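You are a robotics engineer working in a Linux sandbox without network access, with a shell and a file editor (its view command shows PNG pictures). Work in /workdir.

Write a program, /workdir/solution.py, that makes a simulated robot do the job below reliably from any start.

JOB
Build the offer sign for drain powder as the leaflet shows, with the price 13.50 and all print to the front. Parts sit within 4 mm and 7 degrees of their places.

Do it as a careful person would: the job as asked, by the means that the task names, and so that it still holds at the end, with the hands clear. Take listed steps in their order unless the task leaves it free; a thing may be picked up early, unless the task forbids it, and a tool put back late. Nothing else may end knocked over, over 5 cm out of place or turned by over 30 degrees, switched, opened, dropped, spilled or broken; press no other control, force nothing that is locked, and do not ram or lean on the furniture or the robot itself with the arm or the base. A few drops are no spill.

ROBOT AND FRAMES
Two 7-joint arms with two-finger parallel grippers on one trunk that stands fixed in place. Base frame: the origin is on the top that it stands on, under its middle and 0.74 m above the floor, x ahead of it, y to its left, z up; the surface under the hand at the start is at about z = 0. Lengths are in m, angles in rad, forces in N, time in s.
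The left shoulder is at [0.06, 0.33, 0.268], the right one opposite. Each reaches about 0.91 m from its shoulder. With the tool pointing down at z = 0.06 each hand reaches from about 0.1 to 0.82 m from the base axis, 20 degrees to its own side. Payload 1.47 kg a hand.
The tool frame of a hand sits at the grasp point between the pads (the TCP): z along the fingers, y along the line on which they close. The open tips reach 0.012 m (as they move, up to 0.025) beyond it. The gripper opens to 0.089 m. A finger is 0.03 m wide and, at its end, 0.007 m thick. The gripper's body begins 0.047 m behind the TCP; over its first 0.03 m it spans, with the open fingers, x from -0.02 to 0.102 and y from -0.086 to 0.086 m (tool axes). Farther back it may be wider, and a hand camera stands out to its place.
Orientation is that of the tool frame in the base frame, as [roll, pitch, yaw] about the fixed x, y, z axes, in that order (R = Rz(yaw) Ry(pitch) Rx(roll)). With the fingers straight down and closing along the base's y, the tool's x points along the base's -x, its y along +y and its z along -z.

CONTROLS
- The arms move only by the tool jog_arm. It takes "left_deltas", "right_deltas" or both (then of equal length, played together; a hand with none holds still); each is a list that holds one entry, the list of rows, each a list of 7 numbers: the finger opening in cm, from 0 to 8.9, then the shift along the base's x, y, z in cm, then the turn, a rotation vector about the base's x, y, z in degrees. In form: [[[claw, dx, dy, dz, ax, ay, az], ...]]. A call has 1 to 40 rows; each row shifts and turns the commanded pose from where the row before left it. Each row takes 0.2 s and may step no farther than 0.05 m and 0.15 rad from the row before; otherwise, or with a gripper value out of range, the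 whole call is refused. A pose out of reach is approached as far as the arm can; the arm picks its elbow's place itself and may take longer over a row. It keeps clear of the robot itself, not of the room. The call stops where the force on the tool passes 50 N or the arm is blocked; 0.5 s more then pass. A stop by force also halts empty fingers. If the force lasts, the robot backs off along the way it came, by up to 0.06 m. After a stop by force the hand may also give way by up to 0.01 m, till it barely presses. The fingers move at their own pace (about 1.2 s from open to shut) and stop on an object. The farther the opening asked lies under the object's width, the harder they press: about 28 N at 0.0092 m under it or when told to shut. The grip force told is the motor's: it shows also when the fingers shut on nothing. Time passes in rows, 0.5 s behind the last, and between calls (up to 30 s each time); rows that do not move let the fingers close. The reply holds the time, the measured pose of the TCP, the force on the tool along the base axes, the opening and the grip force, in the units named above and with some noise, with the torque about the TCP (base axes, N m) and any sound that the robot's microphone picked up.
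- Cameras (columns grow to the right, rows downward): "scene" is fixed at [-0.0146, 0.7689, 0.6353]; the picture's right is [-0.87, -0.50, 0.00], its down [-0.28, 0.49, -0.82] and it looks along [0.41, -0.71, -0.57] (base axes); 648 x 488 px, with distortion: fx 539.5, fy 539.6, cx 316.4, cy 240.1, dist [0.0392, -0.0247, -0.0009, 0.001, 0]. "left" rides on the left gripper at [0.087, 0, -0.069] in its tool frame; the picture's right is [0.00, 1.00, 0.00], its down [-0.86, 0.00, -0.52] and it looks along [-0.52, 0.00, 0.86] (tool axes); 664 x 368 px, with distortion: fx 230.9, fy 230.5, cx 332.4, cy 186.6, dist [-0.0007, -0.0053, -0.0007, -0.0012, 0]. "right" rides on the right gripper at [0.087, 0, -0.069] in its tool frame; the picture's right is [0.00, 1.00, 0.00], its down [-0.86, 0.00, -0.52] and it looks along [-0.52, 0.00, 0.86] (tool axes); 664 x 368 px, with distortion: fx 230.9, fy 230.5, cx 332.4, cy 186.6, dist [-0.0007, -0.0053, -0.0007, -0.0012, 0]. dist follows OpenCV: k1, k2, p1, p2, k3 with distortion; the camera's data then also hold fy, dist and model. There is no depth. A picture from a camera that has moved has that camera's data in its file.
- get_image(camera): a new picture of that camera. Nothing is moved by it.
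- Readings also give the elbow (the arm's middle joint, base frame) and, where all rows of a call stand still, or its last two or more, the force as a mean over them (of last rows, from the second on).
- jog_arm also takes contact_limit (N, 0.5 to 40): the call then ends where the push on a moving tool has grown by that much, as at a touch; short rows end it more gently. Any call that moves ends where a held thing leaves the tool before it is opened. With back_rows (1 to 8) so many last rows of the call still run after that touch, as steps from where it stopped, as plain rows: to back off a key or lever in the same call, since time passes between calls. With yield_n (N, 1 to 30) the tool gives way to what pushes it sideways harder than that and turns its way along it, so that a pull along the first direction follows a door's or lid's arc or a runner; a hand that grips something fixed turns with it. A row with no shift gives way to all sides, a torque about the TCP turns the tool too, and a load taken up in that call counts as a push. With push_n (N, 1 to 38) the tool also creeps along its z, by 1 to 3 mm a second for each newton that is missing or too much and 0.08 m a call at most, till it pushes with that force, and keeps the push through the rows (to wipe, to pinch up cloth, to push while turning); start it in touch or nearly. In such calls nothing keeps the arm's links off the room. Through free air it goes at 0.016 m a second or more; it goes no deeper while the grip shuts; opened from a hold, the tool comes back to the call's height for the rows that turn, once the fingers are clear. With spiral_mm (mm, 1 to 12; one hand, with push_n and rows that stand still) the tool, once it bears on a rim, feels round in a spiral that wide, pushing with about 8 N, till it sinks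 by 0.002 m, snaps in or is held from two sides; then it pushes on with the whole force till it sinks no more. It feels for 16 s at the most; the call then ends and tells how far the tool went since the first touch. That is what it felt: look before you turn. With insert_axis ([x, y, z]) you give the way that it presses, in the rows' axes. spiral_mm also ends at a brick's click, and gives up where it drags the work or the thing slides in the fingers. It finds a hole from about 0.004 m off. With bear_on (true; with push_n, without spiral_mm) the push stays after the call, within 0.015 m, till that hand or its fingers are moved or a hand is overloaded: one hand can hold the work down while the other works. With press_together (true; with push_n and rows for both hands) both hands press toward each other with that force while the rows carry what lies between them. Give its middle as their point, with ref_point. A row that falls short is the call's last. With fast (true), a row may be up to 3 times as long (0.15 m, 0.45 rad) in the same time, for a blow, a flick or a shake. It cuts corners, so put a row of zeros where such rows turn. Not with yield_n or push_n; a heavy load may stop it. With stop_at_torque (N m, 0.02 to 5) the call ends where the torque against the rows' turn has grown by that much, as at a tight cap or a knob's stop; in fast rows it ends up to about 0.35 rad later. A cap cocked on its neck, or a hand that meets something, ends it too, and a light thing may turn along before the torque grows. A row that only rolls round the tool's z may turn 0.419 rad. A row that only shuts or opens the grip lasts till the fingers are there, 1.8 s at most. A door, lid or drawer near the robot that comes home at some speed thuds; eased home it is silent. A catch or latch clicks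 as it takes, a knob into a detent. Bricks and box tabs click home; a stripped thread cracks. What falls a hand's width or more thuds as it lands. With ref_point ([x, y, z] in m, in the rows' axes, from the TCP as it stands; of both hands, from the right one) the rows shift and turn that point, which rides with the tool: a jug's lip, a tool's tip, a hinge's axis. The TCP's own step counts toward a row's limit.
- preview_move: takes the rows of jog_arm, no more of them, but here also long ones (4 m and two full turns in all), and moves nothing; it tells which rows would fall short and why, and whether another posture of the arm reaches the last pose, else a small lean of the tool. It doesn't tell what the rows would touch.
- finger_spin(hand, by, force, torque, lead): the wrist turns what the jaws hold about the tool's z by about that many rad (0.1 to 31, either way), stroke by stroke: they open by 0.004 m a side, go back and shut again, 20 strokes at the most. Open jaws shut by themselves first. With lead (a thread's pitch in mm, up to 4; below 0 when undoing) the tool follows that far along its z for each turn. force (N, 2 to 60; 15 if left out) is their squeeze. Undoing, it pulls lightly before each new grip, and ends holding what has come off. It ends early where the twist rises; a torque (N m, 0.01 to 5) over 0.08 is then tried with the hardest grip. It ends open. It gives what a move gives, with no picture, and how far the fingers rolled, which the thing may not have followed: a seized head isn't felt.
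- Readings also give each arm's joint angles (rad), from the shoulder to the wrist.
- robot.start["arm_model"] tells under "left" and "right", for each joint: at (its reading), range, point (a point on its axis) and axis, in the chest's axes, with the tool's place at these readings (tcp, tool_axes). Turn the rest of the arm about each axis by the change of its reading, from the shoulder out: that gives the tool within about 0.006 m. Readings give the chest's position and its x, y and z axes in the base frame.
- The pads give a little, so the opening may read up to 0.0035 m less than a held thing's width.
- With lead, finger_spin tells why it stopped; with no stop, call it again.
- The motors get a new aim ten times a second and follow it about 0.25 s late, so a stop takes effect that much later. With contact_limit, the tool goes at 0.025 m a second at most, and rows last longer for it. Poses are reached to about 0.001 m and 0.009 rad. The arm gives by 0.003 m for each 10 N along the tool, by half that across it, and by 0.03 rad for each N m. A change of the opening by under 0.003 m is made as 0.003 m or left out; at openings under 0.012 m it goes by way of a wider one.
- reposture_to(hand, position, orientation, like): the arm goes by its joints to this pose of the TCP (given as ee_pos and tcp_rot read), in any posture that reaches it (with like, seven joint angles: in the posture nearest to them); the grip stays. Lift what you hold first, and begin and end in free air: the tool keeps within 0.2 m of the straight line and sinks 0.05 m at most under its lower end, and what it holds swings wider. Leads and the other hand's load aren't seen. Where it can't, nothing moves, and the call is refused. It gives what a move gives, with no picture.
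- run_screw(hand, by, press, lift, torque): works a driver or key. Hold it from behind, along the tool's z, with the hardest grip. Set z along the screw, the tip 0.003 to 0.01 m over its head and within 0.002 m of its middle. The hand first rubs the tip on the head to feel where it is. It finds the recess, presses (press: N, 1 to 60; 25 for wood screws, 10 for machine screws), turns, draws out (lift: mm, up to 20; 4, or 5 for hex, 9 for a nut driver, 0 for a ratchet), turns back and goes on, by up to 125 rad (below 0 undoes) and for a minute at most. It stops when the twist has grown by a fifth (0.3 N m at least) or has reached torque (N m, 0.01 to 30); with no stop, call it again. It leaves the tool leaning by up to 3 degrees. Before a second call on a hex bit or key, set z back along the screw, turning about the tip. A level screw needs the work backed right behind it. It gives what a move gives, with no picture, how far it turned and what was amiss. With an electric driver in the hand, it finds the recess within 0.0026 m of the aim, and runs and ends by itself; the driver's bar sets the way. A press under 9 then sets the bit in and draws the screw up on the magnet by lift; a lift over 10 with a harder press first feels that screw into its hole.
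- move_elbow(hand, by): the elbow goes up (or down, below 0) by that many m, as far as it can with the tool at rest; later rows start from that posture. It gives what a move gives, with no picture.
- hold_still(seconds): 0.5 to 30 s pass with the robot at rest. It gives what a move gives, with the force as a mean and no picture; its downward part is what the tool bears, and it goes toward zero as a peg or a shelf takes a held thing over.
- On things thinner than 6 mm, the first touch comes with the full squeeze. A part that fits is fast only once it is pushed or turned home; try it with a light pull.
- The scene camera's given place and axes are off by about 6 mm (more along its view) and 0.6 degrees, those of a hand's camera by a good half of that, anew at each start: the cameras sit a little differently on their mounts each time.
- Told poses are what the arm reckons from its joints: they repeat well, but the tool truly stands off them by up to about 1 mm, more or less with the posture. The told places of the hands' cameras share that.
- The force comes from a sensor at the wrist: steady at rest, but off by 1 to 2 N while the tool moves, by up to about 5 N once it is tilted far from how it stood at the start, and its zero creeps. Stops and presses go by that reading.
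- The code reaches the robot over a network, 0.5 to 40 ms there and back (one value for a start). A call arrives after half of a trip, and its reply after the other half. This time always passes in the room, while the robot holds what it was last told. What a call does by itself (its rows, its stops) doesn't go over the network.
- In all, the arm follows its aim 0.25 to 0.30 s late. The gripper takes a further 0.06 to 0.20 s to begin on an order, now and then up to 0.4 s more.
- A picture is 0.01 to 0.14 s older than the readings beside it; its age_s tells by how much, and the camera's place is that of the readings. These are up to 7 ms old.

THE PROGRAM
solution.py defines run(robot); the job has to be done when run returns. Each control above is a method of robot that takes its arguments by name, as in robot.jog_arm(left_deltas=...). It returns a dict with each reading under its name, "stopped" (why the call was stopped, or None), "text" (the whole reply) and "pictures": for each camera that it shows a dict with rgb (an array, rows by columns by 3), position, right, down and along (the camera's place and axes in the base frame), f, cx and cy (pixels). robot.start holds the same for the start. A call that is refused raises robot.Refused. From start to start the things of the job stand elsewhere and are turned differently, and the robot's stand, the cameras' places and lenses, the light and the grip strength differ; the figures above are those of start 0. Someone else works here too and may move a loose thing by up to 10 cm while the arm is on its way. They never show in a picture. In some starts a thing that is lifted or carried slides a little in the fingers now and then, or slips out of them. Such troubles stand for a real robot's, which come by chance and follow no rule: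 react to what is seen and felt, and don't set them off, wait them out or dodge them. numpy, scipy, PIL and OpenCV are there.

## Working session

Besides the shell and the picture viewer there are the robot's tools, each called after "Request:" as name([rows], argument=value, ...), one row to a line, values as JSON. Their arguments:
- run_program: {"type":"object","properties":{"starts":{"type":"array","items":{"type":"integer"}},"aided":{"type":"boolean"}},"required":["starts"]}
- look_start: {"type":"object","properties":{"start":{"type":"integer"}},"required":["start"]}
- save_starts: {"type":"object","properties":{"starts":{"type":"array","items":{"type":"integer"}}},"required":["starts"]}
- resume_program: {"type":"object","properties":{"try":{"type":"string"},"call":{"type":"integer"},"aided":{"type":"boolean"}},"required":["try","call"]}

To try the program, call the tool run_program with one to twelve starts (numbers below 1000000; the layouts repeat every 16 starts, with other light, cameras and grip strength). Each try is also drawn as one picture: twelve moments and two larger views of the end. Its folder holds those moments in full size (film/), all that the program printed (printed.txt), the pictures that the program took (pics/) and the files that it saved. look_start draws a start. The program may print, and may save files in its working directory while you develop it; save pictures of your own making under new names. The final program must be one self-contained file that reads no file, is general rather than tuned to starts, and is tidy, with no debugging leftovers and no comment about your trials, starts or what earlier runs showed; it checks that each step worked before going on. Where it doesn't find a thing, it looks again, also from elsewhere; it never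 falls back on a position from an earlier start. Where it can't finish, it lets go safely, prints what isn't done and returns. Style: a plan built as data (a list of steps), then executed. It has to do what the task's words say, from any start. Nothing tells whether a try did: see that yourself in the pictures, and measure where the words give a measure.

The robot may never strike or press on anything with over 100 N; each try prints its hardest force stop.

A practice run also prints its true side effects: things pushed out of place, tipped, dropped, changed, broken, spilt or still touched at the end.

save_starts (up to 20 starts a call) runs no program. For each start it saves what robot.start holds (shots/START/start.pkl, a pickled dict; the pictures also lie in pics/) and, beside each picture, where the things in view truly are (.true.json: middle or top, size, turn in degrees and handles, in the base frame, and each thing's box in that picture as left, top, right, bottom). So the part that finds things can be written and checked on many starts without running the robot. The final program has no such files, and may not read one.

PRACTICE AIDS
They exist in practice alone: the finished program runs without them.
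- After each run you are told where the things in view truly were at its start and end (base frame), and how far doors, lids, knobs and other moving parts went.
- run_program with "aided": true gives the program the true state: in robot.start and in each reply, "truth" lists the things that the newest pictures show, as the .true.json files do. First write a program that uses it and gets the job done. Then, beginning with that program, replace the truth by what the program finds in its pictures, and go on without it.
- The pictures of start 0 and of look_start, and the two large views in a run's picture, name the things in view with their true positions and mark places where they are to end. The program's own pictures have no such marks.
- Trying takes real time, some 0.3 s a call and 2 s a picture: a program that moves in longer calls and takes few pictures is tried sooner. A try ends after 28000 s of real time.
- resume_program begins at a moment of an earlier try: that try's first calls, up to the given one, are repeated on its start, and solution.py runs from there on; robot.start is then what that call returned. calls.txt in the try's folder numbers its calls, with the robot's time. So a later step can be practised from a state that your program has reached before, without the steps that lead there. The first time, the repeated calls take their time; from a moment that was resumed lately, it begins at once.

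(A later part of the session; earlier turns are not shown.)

```bash
cd /workdir; cat dev/p4_job.py | sed -n 401,760p
```

```text
                    and np.isfinite(arm.postures_for([shift @ arm.aim for shift in shifts])[1])):
                cost += self.choose_hold(part, holds, [shifts[-1] @ part.pose, seat])[0]
                if cost < best and arm.can_move(shifts[-1] @ arm.aim):
                    best, way = cost, shifts[-1]
        return way

    def draw_out(self, part, fitting, seat):
        """Takes a part that stands in a corner by one end, and slides it to where it can be picked up."""
        arm = self.grip(part, holds_for(part.size, fitting.grip, (0, 20, 40, 55), np.arange(-0.072, 0.073, 0.012)))
        if arm is None:
            raise Trouble(f"no hand reaches the {part.name}")
        way = self.way_out(arm, part, carrying_holds(part, fitting.grip), seat)
        if way is not None:
            arm.feel(raised(way @ arm.aim, 0.001), 8)
        self.let_go(arm, part, None, levelled(part.pose))

    def take(self, part, fitting, fussy):
        """Picks a part up and lifts it clear; if fussy, only while it stays deep in the fingers."""
        holds, seat = carrying_holds(part, fitting.grip), self.seat(fitting).pose
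        arm = self.grip(part, holds, [seat])
        if arm is None and part.parent is None:
            self.draw_out(part, fitting, seat)
            arm = self.grip(part, holds, [seat])
        if arm is None:
            raise Trouble(f"no hand can carry the {part.name} to its seat")
        grasp, before = arm.aim.copy(), self.look(arm)
        arm.move(raised(grasp, 0.035), contact_limit=12)
        self.check_hold(arm, part)
        if self.scene.has_slid(before, self.look(arm), part) and fussy:
            self.lower(arm, part, grasp)
            raise Trouble(f"the {part.name} slid in the fingers as it was lifted")
        arm.rise(self.clear_height(arm.aim, part, inverse(part.place)))
        self.check_hold(arm, part)

    def check_hold(self, arm, part):
        if not arm.loaded:
            raise Trouble(f"the {part.name} has left the fingers")

    def let_go(self, arm, part, parent, place):
        arm.set_claw(opening_for(arm.span))
        part.parent, part.place = parent, place
        arm.move(raised(arm.aim, 0.06))

    def lower(self, arm, part, grasp):
        """Lowers the part in hand till it stands where it came from, and lets go."""
        arm.feel(raised(grasp, -0.008), 6, 0.0015)
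        self.let_go(arm, part, self.pickup.parent, self.pickup.place)

    def carry(self, arm, part, goal):
        """Takes the part in hand to over a pose of the hand: straight and as low as things allow, or else over all."""
        start, things = arm.aim, self.surroundings(part)
        shift, turn = (goal - start)[:3, 3] * (1, 1, 0), turn_between(start, goal)
        line = [frame(start[:3, 3] + share * shift, share * turn) @ frame(-start[:3, 3]) @ start
                for share in np.linspace(0, 1, 16)]
        for lift in (0, 0.03, 0.06, 0.1, 0.14):
            way = [raised(pose, lift) for pose in line]
            loads = (hand_blocks(pose, arm.width) + part.blocks(pose @ part.place) for pose in way)
            if (all(gap_between(load, [*things, TABLE], 0.02) > 0.015 for load in loads)
                    and np.isfinite(arm.postures_for(way, things)[1])):
                arm.move(way[0])
                if arm.can_move(way[-1]):
                    return arm.move(way[-1])
        self.travel(arm, at_height(goal, self.clear_height(goal, part, inverse(part.place))))

    def put_back(self, arm, part):
        grasp = self.pickup.pose @ self.pickup.hold
        self.carry(arm, part, grasp)
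        arm.feel(at_height(grasp, min(grasp[2, 3] + 0.05, arm.aim[2, 3])), 6)
        self.lower(arm, part, grasp)

    # ------------------------------------------------------------ after a fall

    def seek(self, arm, part, seat):
        """Finds a part that is out of the fingers where it came from or in its seat, or else recovers it."""
        home, spot = self.pickup[:2], arm.pose[:3, 3]
        near_home = np.linalg.norm(spot[:2] - (self.pickup.pose @ self.pickup.hold)[:2, 3]) < 0.03
        part.parent, part.place = home
        arm.rise(self.clear_height(arm.pose))
        arm.set_claw(OPEN)
        for part.parent, part.place in [home, seat[:2]] if near_home else [seat[:2], home]:
            if part.parent and self.examine(part, lambda shot: self.scene.shows_front(shot, part), views=3):
                return
        part.put(None)
        self.recover(part, spot)

    def circle(self, part):
        """Pictures of a part from its four sides, however it lies."""
        middle, level = apply(part.pose, part.middle), part.pose[:2, np.abs(part.pose[2, :3]).argmin()]
        sides = [frame(middle, (0, 0, np.arctan2(*level[::-1]) + k * np.pi / 2)) for k in range(4)]
        return [shot for side in sides for shot in itertools.islice(self.looks(self.front_views(side, 0)), 1)]

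    def find_fallen(self, part, spot):
        """Looks for a part where it is thought to be, round a spot, then all over the table. Returns close views."""
        spots = iter([spot, *sorted(TABLE_SPOTS, key=lambda each: np.linalg.norm(each - spot))])
        while not (part.located and self.scene.follow_loose(shots := self.circle(part), part)):
            spot = next(spots, None)
            if spot is None:
                raise Lost(f"the {part.name} has fallen and is not to be found")
            self.scene.search_fallen(list(itertools.islice(self.looks(self.views_round(spot, 0.3)), 4)), part)
        return shots

    def fixtures(self, part):
        return [*self.surroundings(part), *TRUNK, *(arm.column() for arm in self.arms)]

    def most_open(self, part, spots):
        """The order of spots on the table from the roomy, central and near ones on."""
        room = np.minimum(distances(spots, self.fixtures(part)), 0.12)
        remote = sum(np.linalg.norm((spots - spot)[:, :2], axis=1) for spot in (TABLE_MIDDLE, part.pose[:3, 3]))
        return np.argsort(0.15 * remote - room)

    def open_places(self, arm, part, hold, holds):
        """Poses in the open, in the best rest, where an arm can set a part down and one of the holds takes it on."""
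        turns, rest = best_rest(part, hold)
        spots, things = np.mgrid[0.22:0.55:0.04, -0.44:0.45:0.04, 0:1].reshape(3, -1).T, self.surroundings(part)
        for spot in spots[self.most_open(part, spots)[:60:3]]:
            places = [frame(spot, (0, 0, yaw)) @ rest for yaw in np.radians(np.arange(0, 360, 45))]
            for place in sorted(places, key=lambda each: np.linalg.norm(turn_between(part.pose, each))):
                if (gap_between(part.blocks(place), things) > 0.03
                        and self.choose_hold(part, [(0, hold)], [place], [(arm.other, hold)])[0] < 3
                        and self.choose_hold(part, holds, [place], (), RUN_UP, limit=10 * max(turns, 1) - 1)[1]):
                    yield place

    def free_slots(self, arm, part, hold):
        """The empty slots, of the holders or the sign, in which an arm can stand a part in the best rest."""
        slots = [*self.homes.items(), *((self.kit[fitting.part], self.seat(fitting)) for fitting in FITTINGS)]
        rest, things, found = best_rest(part, hold)[1], self.surroundings(part), []
        for (owner, slot), yaw in itertools.product(slots, np.radians([0, 90, 180, 270])):
            slot = slot._replace(place=slot.place @ frame(turn=(0, 0, yaw)) @ rest)
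            if (owner.boxes == part.boxes and not part.thick and not alike(slot.pose, self.pickup.pose)
                    and (np.abs(slot.place[:2, :3]) @ part.size < part.size[:2] + 1e-4).all()
                    and gap_between(part.blocks(raised(slot.pose, slot.depth + 0.003)), things) > 0.002):
                cost = self.choose_hold(part, [(0, hold)], [slot.pose], [(arm.other, hold)], limit=5)
                if cost[1]:
                    found.append((cost[0] + 3 * np.linalg.norm((slot.pose - part.pose)[:3, 3]), slot))
        return [slot for _, slot in sorted(found, key=lambda each: each[0])]

    def reach_in(self, part, holds, places, refused, shut=False):
        """Brings the first hand that gets there along its fingers to a part; at a flat one, on down to a touch.
        Returns the arm and the hold, or None."""
        flat = shut or part.size[np.abs(part.pose[2, :3]).argmax()] < 0.015
        for arm, hold in itertools.islice(self.choices(part, holds, places, refused, RUN_UP, shut), 6):
            goal, span = part.pose @ hold, 0 if shut else span_of(part, hold)
            start = goal @ frame((0, 0, -RUN_UP))
            with suppress(NoWay):
                arm.set_claw(0 if shut else opening_for(span))
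                self.travel(arm, at_height(start, self.clear_height(start)))
                arm.move(start, contact_limit=6)
                if not arm.can_move(goal):
                    continue
                if arm.feel(raised(goal, 0.01), 6) or arm.feel(raised(goal, -0.01 * flat), 3, 0.0012):
                    # The tips come forward as they close.
                    arm.move(arm.aim @ frame((0, 0, min(finger_reach(arm.claw) - finger_reach(span) + 0.002, 0))))
                return arm, hold
        return None

    def turn_over(self, arm, hold, part, holds):
        """Takes a part as it lies and sets it down, in a slot or in the open, as near to upright as the hold allows."""
        origin, parent, opening = part.pose, part.parent, arm.claw
        clear = raised(arm.aim, 0.075) if parent else origin @ hold @ frame((0, 0, -RUN_UP))
        if not self.close_on(arm, part, hold) or arm.feel(raised(arm.aim, 0.005), 12) or arm.feel(clear, 12):
            arm.set_claw(opening)
            part.put(origin, parent)
            arm.move(clear, contact_limit=12)
            raise Trouble("it did not come along")
        for slot in self.free_slots(arm, part, hold)[:3]:
            with suppress(NoWay):
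                if self.insert(part, slot, sighted=False):
                    return self.let_go(arm, part, slot.host, slot.place)
                break
        places = ((None, place) for place in self.open_places(arm, part, hold, holds))
        for where in itertools.chain(places, [self.pickup[:2]]):
            self.pickup = Pickup(*where, inverse(part.place))
            with suppress(NoWay):
                return self.put_back(arm, part)
        raise Trouble("it cannot be set down")

    def shift(self, part, holds, tried):
        """Moves a part that no hand can take toward the open with shut fingers; otherwise than the times tried."""
        things, level = self.fixtures(part), np.abs(part.pose[2, :3]).max() > 0.99
        draws = [draw for draw in DRAWS[self.most_open(part, apply(part.pose, part.middle) + DRAWS)]
                 if slides_freely(part.blocks(raised(part.pose, 0.004)), draw, things)]
        draws = draws[tried:] + draws[:tried]
        for pressing in (True, False) if level and tried % 2 == 0 else (False, True):
            refused = []
            useful = (draw for draw in draws[:20 * level:2]
                      if self.choose_hold(part, holds, [frame(draw) @ part.pose], (), RUN_UP)[1])
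            for draw in itertools.chain(useful, draws):
                touches = pressing_holds(part) if pressing else pushing_holds(part, draw, things)
                if reached := self.reach_in(part, touches, [part.pose, frame(draw) @ part.pose], refused, shut=True):
                    arm = reached[0]
                    if pressing:
                        part.put(frame(arm.rub(draw)) @ part.pose)
                    else:
                        part.put(None)
                        arm.shove(draw)
                    arm.move(arm.aim @ frame((0, 0, -RUN_UP)), contact_limit=12)
                    return arm.set_claw(OPEN)
        if tried >= 2:
            raise Lost(f"the {part.name} has fallen out of reach")

    def recover(self, part, spot=None):
        """Finds a fallen part and, a quarter turn at a time, stands it upright in a slot or on the table."""
        holds, refused, shifts, read = turning_holds(part), [], itertools.count(), False
        for _ in range(3 * ATTEMPTS):
            shots = self.find_fallen(part, part.pose[:3, 3] if part.located else spot)
            spot = part.pose[:3, 3]
            read = self.scene.read_print(shots, part) or (read and part.parent is not None)
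            if read and part.pose[2, 2] > 0.995 and (part.parent or part.pose[2, 3] < 0.004):
                return part.put(part.pose if part.parent else levelled(part.pose), part.parent)
            if part.size[[0, 2]].min() > WIDEST_GRIP and abs(part.pose[2, 1]) > 0.97:
                raise Lost(f"the {part.name} lies flat and is too wide for the fingers")
            try:
                if reached := self.reach_in(part, holds, [part.pose], refused):
                    self.turn_over(*reached, part, holds)
                else:
                    self.shift(part, holds, next(shifts))
                refused.clear()
            except Trouble as trouble:
                arm = part.parent if isinstance(part.parent, Arm) else None
                if isinstance(trouble, Lost) or (arm and arm.loaded):
                    raise Lost(trouble) from None
                print(f"While standing the {part.name} up: {trouble}.")
                if arm:
                    spot = arm.pose[:3, 3]
                    part.put(None)
                    arm.set_claw(OPEN)
        raise Lost(f"the {part.name} has fallen and no hand gets it upright")

    # ------------------------------------------------------------ fitting

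    def sight_host(self, shot, part, host):
        self.check_hold(shot.arm, part)
        if part.thick and not self.scene.follow_held(shot, part, 0.02, 0.25):
            self.put_back(shot.arm, part)
            raise Trouble(f"the {part.name} had shifted in the fingers")
        if not self.scene.follow(shot, host.root):
            self.find_again(shot.arm, host.root)
            raise Trouble(f"the {host.root.name} was not where it had been")

    def insert(self, part, slot, sighted=True):
        """Brings a held part over a slot, if sighted with looks at the host, and lowers it.
        Returns whether it stands deep in it."""
        arm, host, rim = part.parent, slot.host, slot.depth

        def tool_at(height, aside=(0, 0)):
            return host.pose @ frame((*aside, height)) @ slot.place @ inverse(part.place)

        def foot_height():
            return (part.pose - slot.pose)[2] @ (*part.middle, 1)

        if sighted:
            high = self.clear_height(tool_at(0), part, inverse(part.place))
            sides = (0.09, -0.09) if part.thick else (0,)
            shot = next(self.looks([(arm, at_height(tool_at(0, (0, side)), high)) for side in sides]), None)
            if shot is None:
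                raise Trouble(f"the {arm.side} hand does not reach the {host.name}")
            self.sight_host(shot, part, host)
        else:
            self.carry(arm, part, tool_at(0))
        for attempt, aside in enumerate(RIM_TRIES):
            arm.move(at_height(tool_at(0, aside), arm.aim[2, 3]))
            if not arm.feel(tool_at(rim + 0.012, aside), 6):
                if sighted and not part.thick:
                    self.sight_host(self.look(arm), part, host)
                arm.move(at_height(tool_at(0, aside), arm.aim[2, 3]))
                if not (arm.feel(tool_at(rim + 0.007, aside), 6) or arm.feel(tool_at(-0.01, aside), 4, 0.0012)):
                    arm.move(tool_at(rim + 0.012, aside))
                    return False
            arm.push_on(tool_at(-0.01)[2, 3])
            self.check_hold(arm, part)
            if foot_height() < rim - 0.006:
                return True
            if attempt == 1:
                # A part that has slid in the fingers stops high even in its seat; the rim tells how low it hangs.
                part.put(raised(part.pose, min(rim - foot_height(), 0)), arm)
            arm.move(raised(arm.aim, 0.01 if attempt else rim + 0.008))
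        return False

    def assemble(self, fitting):
        """Fits a part; after a mishap it finds out how things stand and goes on from there."""
        part, seat = self.kit[fitting.part], self.seat(fitting)
        for attempt in range(ATTEMPTS):
            try:
                if isinstance(part.parent, Arm) and not part.parent.loaded:
                    self.seek(part.parent, part, seat)
                if not seat.has(part) and not isinstance(part.parent, Arm):
                    self.take(part, fitting, fussy=attempt < ATTEMPTS / 2)
                if not seat.has(part):
                    arm = part.parent
                    if not self.insert(part, seat):
                        if part.thick:
                            self.put_back(arm, part)
                        raise Trouble(f"the {part.name} did not go in")
                    self.let_go(arm, part, seat.host, seat.place)
                    shot = self.look(arm)
                    if not (self.scene.follow(shot, seat.host.root) and self.scene.shows(shot, part)):
                        self.seek(arm, part, seat)
            except Trouble as trouble:
                if isinstance(trouble, Lost) or not part.located:
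                    raise
                print(f"While fitting the {part.name}: {trouble}.")
            if seat.has(part):
                if any(other.host == part.name for other in FITTINGS):
                    self.scene.wobbly.append(part)
                return
        raise Trouble(f"it failed {ATTEMPTS} times")

    def inspect(self):
        """Looks from the front for every part of the sign, and reads the price."""
        unseen = {fitting.part for fitting in FITTINGS}

        def all_seen(shot):
            unseen.difference_update([name for name in unseen if self.scene.shows_front(shot, self.kit[name])])
            return not unseen

        if not self.examine(self.kit["base"], all_seen, height=0.15, views=4):
            raise Trouble(f"no picture shows these in their places: {', '.join(sorted(unseen))}")

    def withdraw(self, arm):
        """Sets down what a hand still holds and takes it out of the way."""
        part = self.held_by(arm)
        if part and arm.loaded:
            self.put_back(arm, part)
        self.park(arm)


PRICE = "1350"
FITTINGS = [Fitting("drain powder card", "base", (0, -0.04, 0.014), 0.0105, 0.035),
            Fitting("post", "base", (0, 0.012, 0.014), 0.028, 0.05),
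            Fitting("head", "post", (0, 0, 0.1), 0.02, 0.036),
            *(Fitting(f"figure {figure}", "head", (x, TILE_ROW, 0.026), 0.014, 0.045)
              for figure, x in zip(PRICE, TILE_SLOTS)),
            Fitting("offer card", "head", (0, CARD_ROW, 0.024), 0.016, 0.059)]
PLAN = [("find the parts", Job.survey, ()),
        *((f"fit the {fitting.part}", Job.assemble, (fitting,)) for fitting in FITTINGS),
        ("check the sign", Job.inspect, ())]


def run(robot):
    job = Job(robot)
    for done, (task, action, arguments) in enumerate(PLAN):
        try:
            action(job, *arguments)
        except Exception as trouble:  # Whatever has gone wrong, the hands are still to be cleared.
            print(f"Stopped: {trouble}. Not done: {', '.join(step[0] for step in PLAN[done:])}.")
            break
        print(f"Done: {task}.")
    for arm in job.arms:
        try:
            job.withdraw(arm)
        except (Trouble, robot.Refused) as trouble:
            print(f"The {arm.side} hand is not clear: {trouble}.")
```

```bash
cd /workdir; cat dev/p3c_scene.py dev/p3b_fallen.py
```

```text
# ---------------------------------------------------------------- the table

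WIDE, NARROW = (12, 8, 5, 3, 2), (3, 2, 1.5, 1.5)
NUDGES = np.array([(0, 0, 0), (8, 0, 0), (-8, 0, 0), (16, 0, 0), (-16, 0, 0), (0, 8, 0), (0, -8, 0)]) / 1000
FOUND = 0.45


def on_table(body, millimetres=10, degrees=6):
    return Unknown(body, "place", (millimetres, millimetres, 0), (0, 0, degrees))


def near_table(body):
    """Leaves room for the error of the arm that carries the camera."""
    return Unknown(body, "place", (3 if body.thick else 0.3, 3, 0.7), (0.12, 0.12, 2), levelled(body.place))


def drifts(shots):
    """How far each camera may be from its told place: less once its mount is measured."""
    unknowns = []
    for shot in shots:
        shot.drift = np.eye(4)
        unknowns.append(Unknown(shot, "drift", *((0.4, 0.04) if shot.arm.calibrated else (4, 0.4))))
    return unknowns


class Scene:
    """What is known of the things on the table."""

    def __init__(self):
        self.kit = make_kit()
        self.wobbly = []
        self.leaflet = None

    @property
    def bodies(self):
        return [body for body in self.kit.values() if body.located]

    def blocks(self, but=None):
        """The blocks of all that stands on the table."""
        return [block for body in self.bodies if body is not but and body.root.parent is None
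                for block in body.blocks()]

    def load_of(self, body):
        """The body and all that rides on it."""
        return [each for each in self.kit.values() if each.rides_on(body)]

    def rating(self, shots, body):
        """From 0 to 1, how well the pictures bear out a body with its load."""
        bodies = self.bodies
        outline, in_view = outline_match(shots, body, bodies)
        parts = [colour_match(shots, part, bodies) * (0.5 + 0.5 * outline_match(shots, part, bodies)[0])
                 for part in self.load_of(body) if part is not body]
        return (outline * ramp(in_view, 20, 60) * colour_match(shots, body, bodies)
                * (0.4 + 0.6 * np.mean(parts or [1])))

    def search(self, shots, body):
        """Seeks a body that stands on the table. Returns whether it was found."""
        foot = body.boxes[0]
        yaws = np.radians(np.arange(0, 360, 90 if foot.width == foot.depth else 180))
        shifts = (0, 0.012, -0.012) if body.name == "head" else (0,)
        best, best_pose = FOUND, body.place
        body.put(None)
        for pose in candidates(shots, body, self.bodies, 6):
            for yaw, shift in itertools.product(yaws, shifts):
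                body.put(pose @ frame((shift, 0, 0), (0, 0, yaw)))
                fit(shots, [body], [on_table(body), *drifts(shots)], self.bodies, WIDE + NARROW[2:])
                rating = self.rating(shots, body)
                if body.name == "head":
                    rating *= 1 if bridge_contrast(shots, body, self.bodies) >= 0 else 0.5
                if rating > best:
                    best, best_pose = rating, body.pose
            if best > 0.65:
                break
        body.put(best_pose)
        drifts(shots)
        return best > FOUND

    def settle(self, shots, but):
        """Fits the things that stand on the table to new pictures, as they may have been nudged."""
        bodies = self.bodies
        for body in bodies:
            if body.parent is None and body is not but:
                place, (match, in_view) = body.place, outline_match(shots, body, bodies)
                fit(shots, [body], [on_table(body)], bodies, NARROW if match > 0.7 else WIDE + NARROW[2:])
                if in_view < 200 or outline_match(shots, body, bodies)[0] < max(match, 0.6):
                    body.place = place

    def search_fallen(self, shots, part):
        """Seeks a part that may lie anywhere and any way round; it is located afterwards if it was found."""
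        if len(shots) < 2:
            return
        bodies, fixtures = self.bodies, [beam(foot, foot + (0, 0, 0.03), 0.09)
                                         for foot in (arm.points[0] * (1, 1, 0) for arm in shots[0].tools)]
        if self.leaflet is not None:
            fixtures.append((self.leaflet[0], self.leaflet[1] + (0.02, 0.015, 0.01)))
        self.settle(shots, part)
        best, best_pose, others = 30, None, self.blocks()
        for _ in range(3):
            poses = fallen_poses(shots, part, bodies, fixtures)
            for pose in poses:
                part.put(pose)
                fit(shots, [part], [Unknown(part, "place", 4, 6)], [part, *bodies], (3, 2, *NARROW[1:]))
                match, in_view = outline_match(shots, part, [part, *bodies])
                if (match - 0.65) * in_view > best and distances([apply(part.pose, part.middle)], others)[0] > 0.001:
                    best, best_pose = (match - 0.65) * in_view, part.pose
            if best_pose is not None:
                break
            fixtures = [*fixtures, *((pose, half + 0.005) for pose, half in part.blocks(poses[0]))]
        part.put(best_pose)

    def read_print(self, shots, part):
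        """Turns a part's pose so that its front and its top agree with its print. Returns whether that was clear."""
        place, turns, contrasts = part.place, [part.about_middle(turn) for turn in np.pi * np.eye(4, 3, -1)], []
        for turn in turns:
            part.place = place @ turn
            contrasts.append(max(print_match(shot, part, self.bodies) for shot in shots))
        clear = max(contrasts) > 0.15 and part.name != "post"
        uprightness = np.round([(place @ turn)[2, 2] for turn in turns], 3)
        part.place = place @ turns[np.argmax(contrasts if clear else uprightness)]
        return clear or part.name == "post"

    def follow_loose(self, shots, part):
        """Fits a part that has shifted a little, lying squarely on something or leaning.
        Returns whether the pictures bear it out."""
        self.settle(shots, part)
        if part.parent:
            return self.shows_in_slot(shots, part)
        middle, up, things = apply(part.pose, part.middle), part.pose[2, :3], self.blocks(part)
        plumb = np.linspace(middle, middle * (1, 1, 0), 200)
        floor = plumb[distances(plumb, things) < 1e-5, 2].max(initial=0)
        guesses = [(part.pose, 3, 4, True)]
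        for axis in np.eye(3)[np.abs(up) > 0.3]:
            square = part.about_middle(Rotation.align_vectors([up], [axis * np.sign(up)])[0].as_rotvec())
            pose = raised(part.pose @ square, floor + axis @ part.size / 2 - middle[2])
            guesses.append((pose, 3 - 2.7 * axis, 4 * axis, False))
        best, best_pose = 10, None
        for (pose, *spreads, leaning), reaches in itertools.product(guesses, (NARROW, WIDE[1:] + NARROW[2:])):
            part.put(pose)
            fit(shots, [part], [Unknown(part, "place", *spreads)], self.bodies, reaches)
            match, in_view = outline_match(shots, part, self.bodies)
            if leaning:
                sunk = -min(gap_between(part.blocks(), things), edge_points(part.blocks(), 1)[:, 2].min()) - 0.001
                match -= 0.08 + 40 * max(sunk, 0) + 0.2 * (gap_between(part.blocks(), things) > 0.004)
            if in_view > 100 and (match - 0.5) * in_view > best:
                best, best_pose = (match - 0.5) * in_view, part.pose
        part.put(best_pose)
        return part.located

    def shows_in_slot(self, shots, part):
        """Whether pictures from all round show a part in the slot where it was stood; if not, it is lost."""
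        place = part.place
        fit(shots, [part], [Unknown(part, "place", 1.5, 1.5)], self.bodies, (5, *NARROW))
        match, in_view = outline_match(shots, part, self.bodies)
        part.place = place
        if match < 0.5 or in_view < 100:
            part.put(None)
        return part.located

    def calibrate(self, shots, reaches=WIDE + NARROW):
        """Measures how the cameras sit on their hands, from several views of the located things."""
        standing = [body for body in self.bodies if body.parent is None]
        arms = list(dict.fromkeys(shot.arm for shot in shots))
        for arm in arms:
            arm.calibrated = True
        mounts = [Unknown(arm, "mount", (3, 3, 6), 0.4, np.eye(4)) for arm in arms]
        fit(shots, standing, [*mounts, *drifts(shots), *map(on_table, standing)], self.bodies, reaches)

    def follow(self, shot, root):
        """Fits a thing that stands on the table to a new picture. Returns whether it is about where it was."""
        bodies, load = self.bodies, self.load_of(root)
        loose = [body for body in self.wobbly if body in load]
        traced = [root, *loose]
        best, before = 0.45, [body.place for body in traced]
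        found = before
        for shift in NUDGES:
            for body, place in zip(traced, [before[0] @ frame(shift), *before[1:]]):
                body.place = place
            fit([shot], traced, [near_table(root)], bodies, (5, 3, 2))
            unknowns = [near_table(root)] + [Unknown(body, "place", 0.4, (0.6, 0.6, 1.5)) for body in loose]
            fit([shot], traced, unknowns, bodies, NARROW)
            match = least_match(shot, traced, bodies) - 0.18 * shift.any()
            if match > best:
                best, found = match, [body.place for body in traced]
            if best > 0.75:
                break
        for body, place in zip(traced, found):
            body.place = place
        if least_match(shot, traced, bodies) < 0.45:
            return False
        if root.name == "head" and bridge_contrast([shot], root, bodies) < -0.3:
            root.place = root.place @ HALF_TURN
        return True

    def follow_held(self, shot, part, slide, tilt):
        """Fits a thick part to a picture of the hand that holds it. Returns whether it has moved less than so far."""
        arm, pads, before = part.parent, Body("pads", []), part.pose
        middle = frame(apply(arm.pose, (0, 0, PAD_MIDDLE)) - before[:3, 3]) @ before
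        best, found = 0.7, None
        for sunk, turned in itertools.product((0, 0.008, 0.016), (0, 0.15, -0.15)):
            if best < 0.9:
                pads.put(middle @ frame((0, 0, -sunk), (0, turned, 0)), arm)
                part.parent, part.place = pads, inverse(middle) @ before
                fit([shot], [part], [Unknown(pads, "place", (0.3, 0.3, 4), (0.2, 3, 0.2))], [], (16, *WIDE))
                match = outline_match([shot], part, [])[0]
                if match > best:
                    best, found = match, part.pose
        part.put(before if found is None else found, arm)
        change = twist(inverse(before) @ part.pose)
        return found is not None and abs(change[2]) < slide and abs(change[4]) < tilt

    def has_slid(self, before, after, part):
        """Whether a part sits much lower in the fingers in one picture than in an earlier one."""
        if part.thick:
            return not self.follow_held(after, part, 0.007, 0.1)
        slides = np.arange(-0.002, 0.05, 0.001)
        misfits = slide_misfits(before, after, part, slides)
        return misfits[slides < 0.009].min() > 0.9 * misfits[slides > 0.015].min()

    def shows(self, shot, part):
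        """Whether a picture shows a part, upright or leaning, in the slot where it is thought to be."""
        bodies, place, scores = self.bodies, part.place, []
        for lean in (0, -0.045, 0.045):
            part.place = place @ frame(turn=(lean, 0, 0))
            fit([shot], [part], [Unknown(part, "place", (0.4, 0.4, 0.6), (1, 0.4, 0.5))], bodies, NARROW[1:3])
            outline, in_view = outline_match([shot], part, bodies)
            colour = 0.5 if part.boxes[0].colour in ("white", "metal") else colour_match([shot], part, bodies)
            scores.append((outline + colour) * (in_view > 30))
        part.place = place
        return max(scores) > 1.05

    def shows_front(self, shot, part):
        """The same for a view from the front, in which a tile also has to read right."""
        if part.name.startswith("figure"):
            scores = figure_scores(shot, part, self.bodies)
            if scores is None or scores[FIGURES.index(part.name[-1])] < max(scores.max(), PLAIN):
                return False
        return self.shows(shot, part)

    def rename(self, body, name):
        self.kit[name] = self.kit.pop(body.name)
        body.name = name

    def read_figures(self, shot):
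        """Names the tiles after their print. Returns whether that was clear."""
        tiles = self.load_of(self.kit["figure holder"])[1:]
        scores = [figure_scores(shot, tile, self.bodies) for tile in tiles]
        if any(each is None for each in scores):
            return False
        rows, columns = linear_sum_assignment(scores, maximize=True)
        if np.array(scores)[rows, columns].min() < LEGIBLE:
            return False
        for row, column in zip(rows, columns):
            self.rename(tiles[row], f"figure {FIGURES[column]}")
        return True

    def read_cards(self, shot):
        """Names the brown card for drain powder and the blue one for floor cleaner. Returns whether that was clear."""
        cards = [body for body in self.bodies if body.boxes[0].colour == "printed"]
        warmth = []
        for card in cards:
            colours, areas, _ = surface_colours(shot, card, self.bodies)
            warmth.append(areas @ np.log((colours[:, 0] + 0.02) / (colours[:, 2] + 0.02)) / (areas.sum() + 20))
        if np.ptp(warmth) < 0.25:
            return False
        for k, name in zip(np.argsort(warmth), ("floor cleaner card", "drain powder card")):
            self.rename(cards[k], name)
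        return True


# ---------------------------------------------------------------- fallen parts

WAYS = np.radians(np.arange(0, 180, 22.5))
RESTS = Rotation.from_rotvec([(0, 0, 0), (np.pi / 2, 0, 0), (0, np.pi / 2, 0)])


def strange_steps(shot, colour, bodies, fixtures):
    """Maps, one for each of the WAYS, of the sharp steps beside a colour that no known thing accounts for;
    and a map of where known things leave room for any."""
    rows, columns = shot.image.shape[:2]
    down, right = np.mgrid[0:rows:2, 0:columns:2].reshape(2, -1)
    rays = np.c_[right - shot.lens["cx"], down - shot.lens["cy"], np.full(len(down), shot.lens["f"])]
    eye, rays = shot.camera[:3, 3], rays @ shot.camera[:3, :3].T
    ground = eye + rays * eye[2] / np.maximum(-rays[:, 2:], 1)
    blocks = [box.block(body.pose) for body in bodies for box in body.boxes if box.colour not in {"dark", "red"} - {colour}]
    free = (distances(ground, [TABLE]) < 0.001) & (down < rows - 24)
    free[free] = ~hidden(eye, ground[free], [*blocks, *fixtures, *shot.robot])
    free = cv2.resize(np.uint8(free).reshape((rows + 1) // 2, -1), (columns, rows), interpolation=cv2.INTER_NEAREST)
    for body in bodies:
        pixels = np.int32(shot.project(apply(body.pose, trace(shot, body, bodies, 1.5).points))[0].round())
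        free[pixels[:, 1], pixels[:, 0]] = 0
    free = cv2.erode(free, np.ones((5, 5)), borderValue=0)
    down, right = np.mgrid[-6:7, -6:7]
    slopes = []
    for way in WAYS:
        across, along = right * np.cos(way) + down * np.sin(way), down * np.cos(way) - right * np.sin(way)
        kernel = across * (np.exp(-across ** 2 / 1.2) - 0.05 * np.exp(-across ** 2 / 9)) * np.exp(-along ** 2 / 12)
        slopes.append(np.abs(cv2.filter2D(shot.image, -1, kernel / np.abs(kernel).sum()).mean(axis=2)))
    slopes = np.array(slopes)
    grain = max(np.median(slopes[:, free > 0]), 0.0015) if free.any() else 1
    sharpest = cv2.dilate(slopes.max(axis=0), np.ones((7, 7)))
    beside = cv2.dilate(np.float32(likeness(shot.image, colour)), np.ones((5, 5)))
    return np.float32(ramp(slopes, 3.5 * grain, 8 * grain) * ramp(slopes / (sharpest + 1e-9), 0.45, 0.7) * free * beside), free


def outline_sums(shot, maps, part, turns, middles):
    """For many poses of a part, the sum along its outline of maps, one for each of the WAYS."""
    start, end, *faces = part.edges[:12].transpose(1, 0, 2)
    start, end = start - part.middle, end - part.middle
    view = np.einsum("nij,ni->nj", turns, shot.camera[:3, 3] - middles)[:, None] - (start + end) / 2
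    poses, edges = np.nonzero(((view * faces[0]).sum(axis=2) > 0) != ((view * faces[1]).sum(axis=2) > 0))
    first, last = (shot.project(np.einsum("nij,nj->ni", turns[poses], corners[edges]) + middles[poses])[0]
                   for corners in (start, end))
    along = last - first
    ways = np.int32(np.round(np.arctan2(-along[:, 0], along[:, 1]) / WAYS[1])) % len(WAYS)
    pixels = np.int32(first[:, None] + np.linspace(0.06, 0.94, 8)[:, None] * along[:, None] + 0.5)
    pixels = np.clip(pixels, 0, np.array(maps.shape[:0:-1]) - 1)
    means = maps[ways[:, None], pixels[..., 1], pixels[..., 0]].mean(axis=1)
    return np.bincount(poses, means * np.linalg.norm(along, axis=1), len(turns))


def resting_guesses(shots, steps, part, bodies, chance, count=60000):
    """Random turns and middles of a part at rest on the table or a thing, mostly where two pictures show steps."""
    ground, spots, crowding = np.insert(FIELD.reshape(-1, 2), 2, 0, axis=1), [], []
    for pose, half in [TABLE, *(body.blocks()[0] for body in bodies if body.thick)]:
        level = ground + (0, 0, pose[2, 3] + half[2])
        over, crowds = distances(level, [(pose, half)]) < 0.01, []
        for shot, maps in zip(shots, steps):
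            pixels, seen = shot.sight(level + (0, 0, 0.012))
            marks = np.float32(lookup(maps.max(axis=0), pixels) * seen).reshape(FIELD.shape[:2])
            crowds.append(cv2.GaussianBlur(marks, (0, 0), part.size.max() / 4 / CELL).ravel()[over])
        spots.append(level[over])
        crowding.append(np.sort(crowds, axis=0)[-2])
    odds = np.float64(np.concatenate(crowding)) ** 2 + 1e-12
    leans = Rotation.from_rotvec(chance.normal(0, 0.4, (count, 3)) * chance.random((count, 1)) ** 2)
    yaws = Rotation.from_rotvec(chance.uniform(0, np.pi, (count, 1)) * (0, 0, 1))
    turns = (leans * yaws * RESTS[chance.choice(3, count, p=(0.2, 0.6, 0.2))]).as_matrix()
    middles = chance.choice(np.vstack(spots), count, p=odds / odds.sum())
    middles[:, 2] += np.abs(turns[:, 2]) @ part.size / 2
    return turns, middles


def fallen_poses(shots, part, bodies, fixtures):
    """Poses, however turned, in which a part's outline follows the most of the steps that nothing accounts for."""
    chance = np.random.default_rng(0)
    steps, rooms = zip(*[strange_steps(shot, part.boxes[0].colour, bodies, fixtures) for shot in shots])
    turns, middles = resting_guesses(shots, steps, part, bodies, chance)
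    for blur, kept in [(4, 600), (3, 400), (2, 300), (1.5, 200), (1, 100), (0.7, 12)]:
        brush, scores = np.ones((2 * int(blur / 1.4) + 1,) * 2), 0
        for shot, maps, room in zip(shots, steps, rooms):
            wide = np.array([cv2.GaussianBlur(cv2.dilate(each, brush), (0, 0), 0.7 * blur) for each in maps])
            wide[:, [0, -1]] = wide[..., [0, -1]] = 0
            scores = scores + outline_sums(shot, wide - 0.12 * room, part, turns, middles)
        order = np.argsort(-scores)
        kinds = np.c_[middles / 0.012, 2.5 * np.abs(turns).reshape(-1, 9)][order].round()
        order = np.repeat(order[np.sort(np.unique(kinds, axis=0, return_index=True)[1])[:kept]], 12000 // kept)
        leaders = np.diff(order, prepend=-1) != 0
        stir = chance.normal(0, 0.0012 * blur, (len(order), 6)) * ~leaders[:, None]
        turns = Rotation.from_rotvec(2.5 * stir[:, 3:] / part.size.max()).as_matrix() @ turns[order]
        middles = middles[order] + stir[:, :3]
        middles[:, 2] = np.maximum(middles[:, 2], np.abs(turns[:, 2]) @ part.size / 2)
    return [frame(middle, turn) @ frame(-part.middle)
            for middle, turn in zip(middles[leaders], Rotation.from_matrix(turns[leaders]).as_rotvec())]


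def print_contrast(shot, part, bodies):
    """How much more print a picture shows high up on a part's front than low down; 0 if it doesn't show that."""
    width, depth, height = part.size
    up, across = np.mgrid[0.1:0.9:31j, -1:1:5j]
    spots = np.stack([np.hstack([0.005 * across, 0.42 * width * across]), np.full((31, 10), -depth / 2 - 1e-4),
                      np.hstack([up, up]) * height], axis=2)
    pose = shot.pose_of(part)
    pixels, seen = shot.sight(apply(pose, spots.reshape(-1, 3)), bodies)
    view = apply(inverse(pose), shot.camera[:3, 3]) - part.middle
    seen = seen.reshape(31, 10)
    if -view[1] < 0.45 * np.linalg.norm(view) or min(seen[:7, :5].mean(), seen[-7:, :5].mean()) < 0.8:
        return 0
    light = np.log(lookup(shot.image[..., 1], pixels) + 0.05).reshape(31, 10)
    ink = np.abs(light - np.median(light[:, 5:][seen[:, 5:]])) * seen
    return ink[-7:, :5].mean() - ink[:7, :5].mean()


def print_match(shot, part, bodies):
    """How clearly a picture shows a part's print where its pose has it; about 0 or less if it doesn't."""
    if not part.name.startswith("figure"):
        return print_contrast(shot, part, bodies)
    scores = figure_scores(shot, part, bodies, 0.65)
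    return 0 if scores is None else scores[FIGURES.index(part.name[-1])] - 0.5
```

```bash
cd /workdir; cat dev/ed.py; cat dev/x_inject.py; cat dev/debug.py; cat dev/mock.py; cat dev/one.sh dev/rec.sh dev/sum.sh
```

```text
A='/workdir/dev/p2_arm.py'; J='/workdir/dev/p4_job.py'; S='/workdir/dev/p3c_scene.py'; V='/workdir/dev/p3_vision.py'; M='/workdir/dev/p1_model.py'; F='/workdir/dev/p3b_fallen.py'; D='/workdir/dev/debug.py'
def sub(path, old, new):
    s=open(path).read(); assert s.count(old)==1, (path, old, s.count(old))
    open(path,'w').write(s.replace(old,new))
def between(path, a, b, new):
    s=open(path).read(); i=s.index(a); j=s.index(b,i); open(path,'w').write(s[:i]+new+s[j:])

# ======== deliberate drops
_insert = Job.insert
ODDS = {'drain powder card': .5, 'post': .25, 'head': .2, 'figure 1': .5, 'figure 3': .5, 'figure 5': .3, 'figure 0': .3}
def insert(self, part, f, sighted=True):
    if not sighted: return _insert(self, part, f, False)
    if not hasattr(self, 'rng'):
        self.rng = np.random.default_rng(int(abs(self.rig.robot.start['pictures']['left']['rgb'].sum())))
    rng = self.rng
    if rng.random() < ODDS.pop(part.name, 0):
        arm = part.parent
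        way = (f.host.pose[:3, 3] - arm.aim[:3, 3]) * (1, 1, 0)
        pose = raised(frame(way * rng.uniform(0.05, 0.9)) @ arm.aim, 0.055)
        self.travel(arm, pose @ frame(turn=(0, rng.uniform(0, .2), rng.uniform(-.3, .3))) @ frame(turn=(rng.uniform(-.3, .3) * part.thick, 0, 0)))
        arm.claw = part.size[1] + 0.02
        for _ in range(2):
            if arm.width < arm.claw - .005: arm.jog([[arm.claw * 100, *(way / np.linalg.norm(way) * 2.5), 0, 0, 0]] * 2)
        raise Trouble('INJECTED')
    return _insert(self, part, f)
Job.insert = insert


# ======== DEBUG
import pickle, time
np.set_printoptions(precision=1, suppress=True, linewidth=200)
TN = {'base': 'sign base', 'head': 'sign head', 'post': 'sign post', **{f'figure {d}': f'figure {w} tile' for d, w in zip('0123578', 'zero one two three five seven eight'.split())}}
import builtins
_print = builtins.print
def log(*a):
    with open('log.txt', 'a') as f: _print(*a, file=f)
def print(*a):
    log(*a)
    t = ' '.join(map(str, a))
    if t.startswith(('Stopped', 'The ')): _print(t[:100])
_call = Rig.call
def call(self, control, **a):
    self.n = getattr(self, 'n', 0) + 1
    r = _call(self, control, **a)
    if r.get('stopped'):
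        side = a.get('hand') or ('left' if 'left_deltas' in a else 'right')
        print(f'   [{self.n}] {control} STOP {r["stopped"][:75]}', np.array(r.get(f'{side}_wrist_force', [0])), np.array(r[f'{side}_ee_pos']) * 1000, 'w', r[f'{side}_gripper_width'], 't', r['t'])
    for line in r.get('text', '').split('\n'):
        if 'sound' in line.lower(): print(f'   [{self.n}]', line)
    return r
Rig.call = call
def versus(job, body):
    t = {t['name']: t for t in job.rig.state.get('truth', [])}.get(TN.get(body.name, body.name))
    if not t or not body.located: return ''
    c = apply(body.pose, (0, 0, t['size'][2] / 2))
    return f"{body.name} err {(c - t['centre']) * 1000} yaw {(np.degrees(heading(body.pose)) - t['yaw'] + 90) % 180 - 90:.1f} tilt {t['tilt']}"
_init = Job.__init__
def init(self, robot):
    global JOB
    JOB = self; _init(self, robot); self.rig.n = 0
Job.__init__ = init
_look = Job.look
def look(self, arm):
    s = _look(self, arm)
    ref = lambda p: None if p is None else p.name if isinstance(p, Body) else p.side
    pickle.dump({'pic': s.lens, 'state': {k: v for k, v in self.rig.state.items() if k != 'pictures'}, 'side': arm.side, 'leaflet': self.scene.leaflet,
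                 'kit': [(b.name, [tuple(x) for x in b.boxes], [tuple(x) for x in b.slots], ref(b.parent), b.place) for b in self.kit.values()], 'wobbly': [b.name for b in self.scene.wobbly],
                 'mounts': {a.side: (a.mount, a.calibrated) for a in self.arms}}, open(f's{self.rig.n:03d}.pkl', 'wb'))
    h = self.held_by(arm)
    if h: print(f'   [{self.rig.n}] held', versus(self, h), 'w', arm.width)
    return s
Job.look = look
def wrap(cls, name, say):
    f = getattr(cls, name)
    def g(self, *a, **k):
        r = f(self, *a, **k); t = say(self, r, *a)
        if t: print(f'   [{JOB.rig.n}] {name}', t)
        return r
    setattr(cls, name, g)
_follow = Scene.follow
def follow(self, shot, root):
    p = root.pose; ok = _follow(self, shot, root); tr = [root] + [w for w in self.wobbly if w.root is root]
    print(f'   [{JOB.rig.n}] follow', ok, root.name, 'by', (root.pose - p)[:3, 3] * 1000, f'{least_match(shot, tr, self.bodies):.2f}', *[f'{versus(JOB, b)} |' for b in tr])
    return ok
Scene.follow = follow
wrap(Scene, 'search', lambda s, r, shots, b: f'{r} {b.name} {s.rating(shots, b) if b.located else 0:.2f} {versus(JOB, b)}')
wrap(Scene, 'shows', lambda s, r, shot, b: f'{r} {b.name} {outline_match([shot], b, s.bodies)[0]:.2f} {versus(JOB, b)}')
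wrap(Scene, 'shows_front', lambda s, r, shot, b: b.name.startswith('figure') and f'{r} {b.name} {(lambda x: x if x is None else x * 100)(figure_scores(shot, b, s.bodies))}')
wrap(Scene, 'follow_held', lambda s, r, shot, b, *a: f'{r} {outline_match([shot], b, [])[0]:.2f} {versus(JOB, b)}')
wrap(Scene, 'has_slid', lambda s, r, a, b, part: f'{r} {part.name}')
_approach = Job.approach
def approach(self, arm, part, hold):
    print(f'   [{self.rig.n}] choose_hold {part.name} {arm.side} shift {(hold @ frame((0, 0, PAD_MIDDLE)))[0, 3] * 1000:.0f} pitch {np.degrees(np.arccos(-hold[2, 2])):.0f} x {hold[0, 0]:.0f}')
    return _approach(self, arm, part, hold)
Job.approach = approach
wrap(Job, 'way_out', lambda s, r, *a: f'DRAW {r if r is None else r[:2, 3] * 1000}')
wrap(Job, 'insert', lambda s, r, part, f, *a: f"{r} {(inverse(f.pose) @ part.pose)[:3, 3] * 1000} t {s.rig.state['t']}" + ('' if r else ' REC'))
wrap(Job, 'free_slots', lambda s, r, *a: f"REC {[(x.host.name[:4], round(x.place[0, 3] * 1000), round(x.place[2, 2])) for x in r[:3]]} of {len(r)}")
wrap(Scene, 'shows_in_slot', lambda s, r, shots, b: f'REC {r} {len(shots)} shots')
wrap(Job, 'may_graze_leaflet', lambda s, r, *a: r and s.scene.leaflet is not None and 'GRAZE')
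wrap(Job, 'survey', lambda s, r: 'leaflet ' + ('NONE' if s.scene.leaflet is None else f'{s.scene.leaflet[0][:2, 3] * 1000} {np.degrees(heading(s.scene.leaflet[0])):.0f}'))
wrap(Job, 'put_back', lambda s, r, *a: f'PUTBACK {s.pickup.pose[:2, 3] * 1000}')
wrap(Job, 'seek', lambda s, r, arm, part, f: f'SEEK found {part.name} in {part.parent and part.parent.name}')
wrap(Arm, 'can_move', lambda s, r, g: not r and f'CANNOT {s.side} {g[:3, 3] * 1000}')
_swing = Arm.swing
def swing(self, goal, posture, splits=2):
    if splits < 2: print(f'   [{self.rig.n}] SPLIT', splits, self.joints, posture)
    try: _swing(self, goal, posture, splits)
    except NoWay as t:
        print(f'   [{self.rig.n}] NOWAY', self.side, goal[:3, 3] * 1000, goal[:3, 2], str(t)[:150], self.pose[:3, 3] * 1000); raise
    if not self.is_at(goal, 0.003, 0.02): print(f'   [{self.rig.n}] INEXACT', self.side, goal[:3, 3] * 1000, self.pose[:3, 3] * 1000, np.degrees(turn_between(self.pose, goal)), self.rig.state['text'][:200])
Arm.swing = swing
def lie(job, b):
    if not b.located: return 'NOT FOUND'
    t = {t['name']: t for t in job.rig.state.get('truth', [])}.get(TN.get(b.name, b.name)); c = apply(b.pose, b.middle)
    return f"{b.name} at {c * 1000} up {b.pose[2, :3]}" + (f" err {(c - t['centre']) * 1000} tilt {np.degrees(np.arccos(np.clip(b.pose[2, 2], -1, 1))):.0f}/{t['tilt']}" if t else ' unseen')
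wrap(Scene, 'search_fallen', lambda s, r, shots, b: 'REC ' + lie(JOB, b))
wrap(Scene, 'follow_loose', lambda s, r, shots, b: f'REC {r} {len(shots)} shots {outline_match(shots, b, s.bodies)[0] if r else 0:.2f}')
wrap(Scene, 'read_print', lambda s, r, shots, b: f'REC {r} {max([0] + [print_match(x, b, s.bodies) for x in shots]):.2f} ' + lie(JOB, b))
_turn_over = Job.turn_over
def turn_over(self, arm, hold, part, holds):
    print(f'   [{self.rig.n}] turn_over REC {arm.side} w{span_of(part, hold) * 1000:.0f} pitch {np.degrees(np.arccos(min(1, -(part.pose @ hold)[2, 2]))):.0f} left {best_rest(part, hold)[0]}')
    return _turn_over(self, arm, hold, part, holds)
Job.turn_over = turn_over
wrap(Arm, 'rub', lambda s, r, d: f'REC {d * 1000} {r * 1000} {s.reading("wrist_force")}')
wrap(Job, 'shift', lambda s, r, part, h, n: 'REC ' + lie(s, part))
wrap(Arm, 'shove', lambda s, r, d: f'REC {d * 1000} to {s.pose[:3, 3] * 1000} {s.pose[:3, 2]}')
_set_claw = Arm.set_claw
def set_claw(self, o):
    w = self.width; _set_claw(self, o)
    if o < self.span and w > .002 and self.width < w - .002: print(f'   [{self.rig.n}] shut {self.width} z {self.pose[2, 3]:.4f}')
Arm.set_claw = set_claw
wrap(Job, 'close_on', lambda s, r, arm, part, hold: f'{r} w {arm.width}')
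def true(job, b):
    t = {t['name']: t for t in job.rig.state.get('truth', [])}.get(TN.get(b.name, b.name))
    return f"{np.array(t['centre']) * 1000} t{t['tilt']}" if t else '-'
_let_go = Job.let_go
def let_go(self, arm, part, parent, place):
    before, thought = true(self, part), apply(part.pose, part.middle) * 1000
    _let_go(self, arm, part, parent, place)
    if parent is None: print(f'   [{self.rig.n}] DOWN REC', thought, before, '>', true(self, part))
Job.let_go = let_go
_run = run
def run(robot):
    try: _run(robot)
    except Exception as e:
        import traceback; log('Stopped CRASH', traceback.format_exc()); _print('CRASH', repr(e)[:150])

def rehome(job):
    spots = {**{f'figure {d}': k for d, k in zip('5820317', range(7))}}
    fresh = make_kit(); job.homes = {}
    for name, b in job.kit.items():
        t = fresh.get(name) or (fresh[f'tile {spots[name]}'] if name in spots else fresh['product card %d' % (name != 'drain powder card')])
        if t.parent: job.homes[b] = Slot(job.kit[t.parent.name], t.place, t.parent.size[2] - t.place[2, 3])

def traced(f):
    def g(*a, **k):
        try: return f(*a, **k)
        except Trouble: raise
        except Exception as e:
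            import traceback; log('Stopped CRASH', traceback.format_exc()); raise
    return g
PLAN = [(t, traced(getattr(Job, f.__name__) if hasattr(Job, f.__name__) else f), a) for t, f, a in PLAN]
# mock.py RUNDIR N part : runs recover+assemble of the dbg(+inject) build on a kinematic mock, vision stubbed; catches crashes only
import sys, os, pickle, glob, subprocess, time
os.environ['OMP_NUM_THREADS']='1'
os.makedirs('/tmp/mock',exist_ok=True)
d,n,name=os.path.abspath(sys.argv[1]),int(sys.argv[2]),sys.argv[3].replace('_',' ')
exec(open('/workdir/dev/w1.py').read().replace("sys.argv[0].endswith('w1.py')","False"))
import re
k=int(re.search(r'\[%d\] follow_loose REC \w+ (\d) shots'%n,open(d+'/log.txt').read()).group(1))
job,shots=last_shots(d,n,k); part=job.kit[name]; print('loose',job.scene.follow_loose(shots,part),job.scene.read_print(shots,part))
os.chdir('/tmp/mock'); open('log.txt','w')
state=job.rig.state; t0=time.time(); flat=part.pose
class Robot(FakeRobot):
    def put(s,a,p,q=None):
        state[a.side+'_ee_pos']=p[:3,3].tolist(); state[a.side+'_tcp_rot']=Rotation.from_matrix(p[:3,:3]).as_euler('xyz').tolist()
        state[a.side+'_joint angles']=(a.solve(p,[a.joints])[0][0] if q is None else np.array(q)).tolist()
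    def jog_arm(s,contact_limit=None,push_n=None,insert_axis=None,**k):
        (key,(rows,)),=k.items(); a=job.rig.arms[key[:-7]]; p=a.pose; stop=None
        for r in np.array(rows):
            assert 0<=r[0]<=8.9 and np.linalg.norm(r[1:4])<=5 and np.linalg.norm(r[4:])<=8.6,r
            p[:3,:3]=frame(turn=np.radians(r[4:]))[:3,:3]@p[:3,:3]; p[:3,3]+=r[1:4]/100
        if contact_limit in (3,4,8) and rows[0][3]<0: p[2,3]+=min(.01,-sum(r[3] for r in rows)/100); stop='touch'
        s.put(a,p); state[a.side+'_gripper_width']=max(r[0]/100,a.span if r[0]/100<a.span else 0)
        return {'stopped':stop,'text':'',**state} | {'stopped':stop}
    def reposture_to(s,hand,position,orientation,like):
        s.put(job.rig.arms[hand],frame(position,Rotation.from_euler('xyz',orientation).as_rotvec()),like); return {**state,'stopped':None,'text':''}
    def preview_move(s,**k): return {'text':''}
    def get_image(s,camera): return {'pictures':{camera:shots[0].lens}}
job.rig.robot=Robot()
def loose(s,sh,p): return True
def fallen(s,sh,p):
    p.put(frame((.3,.15*np.sign(flat[1,3]),p.size[1]/2),(np.pi/2,0,0)))
Scene.follow_loose=loose; Scene.search_fallen=fallen; Scene.read_print=lambda s,sh,p:True; Scene.follow=lambda s,a,b:True
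Scene.shows=lambda s,a,b:True; Scene.has_slid=lambda *a:False; Scene.follow_held=lambda *a:True
def run(robot): pass
exec(open('/workdir/dev/debug.py').read()); exec(open('/workdir/dev/x_inject.py').read()); ODDS={}; job.rng=np.random.default_rng(0)
JOB=job; job.rig.n=0
job.recover(part,part.pose[:3,3]); job.assemble(next(f for f in FITTINGS if f.part==name))
_print(''.join(l[:150].rstrip()+'\n' for l in open('log.txt') if re.search('REC|insert|While|choose',l) and 'follow_loose' not in l),round(time.time()-t0),'s')
#!/bin/bash
# one.sh RUN START [lines]: short recovery log of one start
/workdir/dev/rec.sh $1 | awk -v s=$2 '/^==/{p=($0 ~ "start" s " ")} p' | grep -vE "SPLIT|close_on|follow_loose|shut 0.0 z 0.3" | sed -E 's/ (at|up|tilt|pitch) / /g; s/reposture_to STOP.*left the tool.*\] \[/SLIP [/; s/jog_arm STOP.*left the tool.*\] \[/SLIPJ [/' | cut -c1-95 | tail -${3:-45}
#!/bin/bash
# short recovery log of a run number
/workdir/dev/sum.sh $1 170 | grep -vE "shows False|follow_loose REC True|PUTBACK|SEEK|CANNOT|^While|sound|search False" | sed -E 's/ +/ /g; s/REC //; s/figure /f/; s/search_fallen/S/; s/read_print/R/; s/turn_over/T/; s/\[ /[/g; s/ \]/]/g; s/([0-9])\.([] ])/\1\2/g; s/([0-9]{2})\.[0-9]/\1/g; s/-0([] ])/0\1/g'
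#!/bin/bash
# summary of the logs of a run number
for d in $(ls -d /workdir/runs/$1_start* | sort -t t -k3 -V); do echo "== $(basename $d) $(grep -sc '^Done' $d/log.txt) done; stops $(grep -sc STOP $d/log.txt) graze $(grep -sc GRAZE $d/log.txt)"; grep -sE "left the tool|INEXACT|DRAW|NOWAY|CANNOT|(follow|shows|search|held) False|NONE|While|Stopped|PUTBACK|SEEK|sound|not clear|REC|SPLIT|close_on False|shut " $d/log.txt | cut -c1-${2:-200}; done
```

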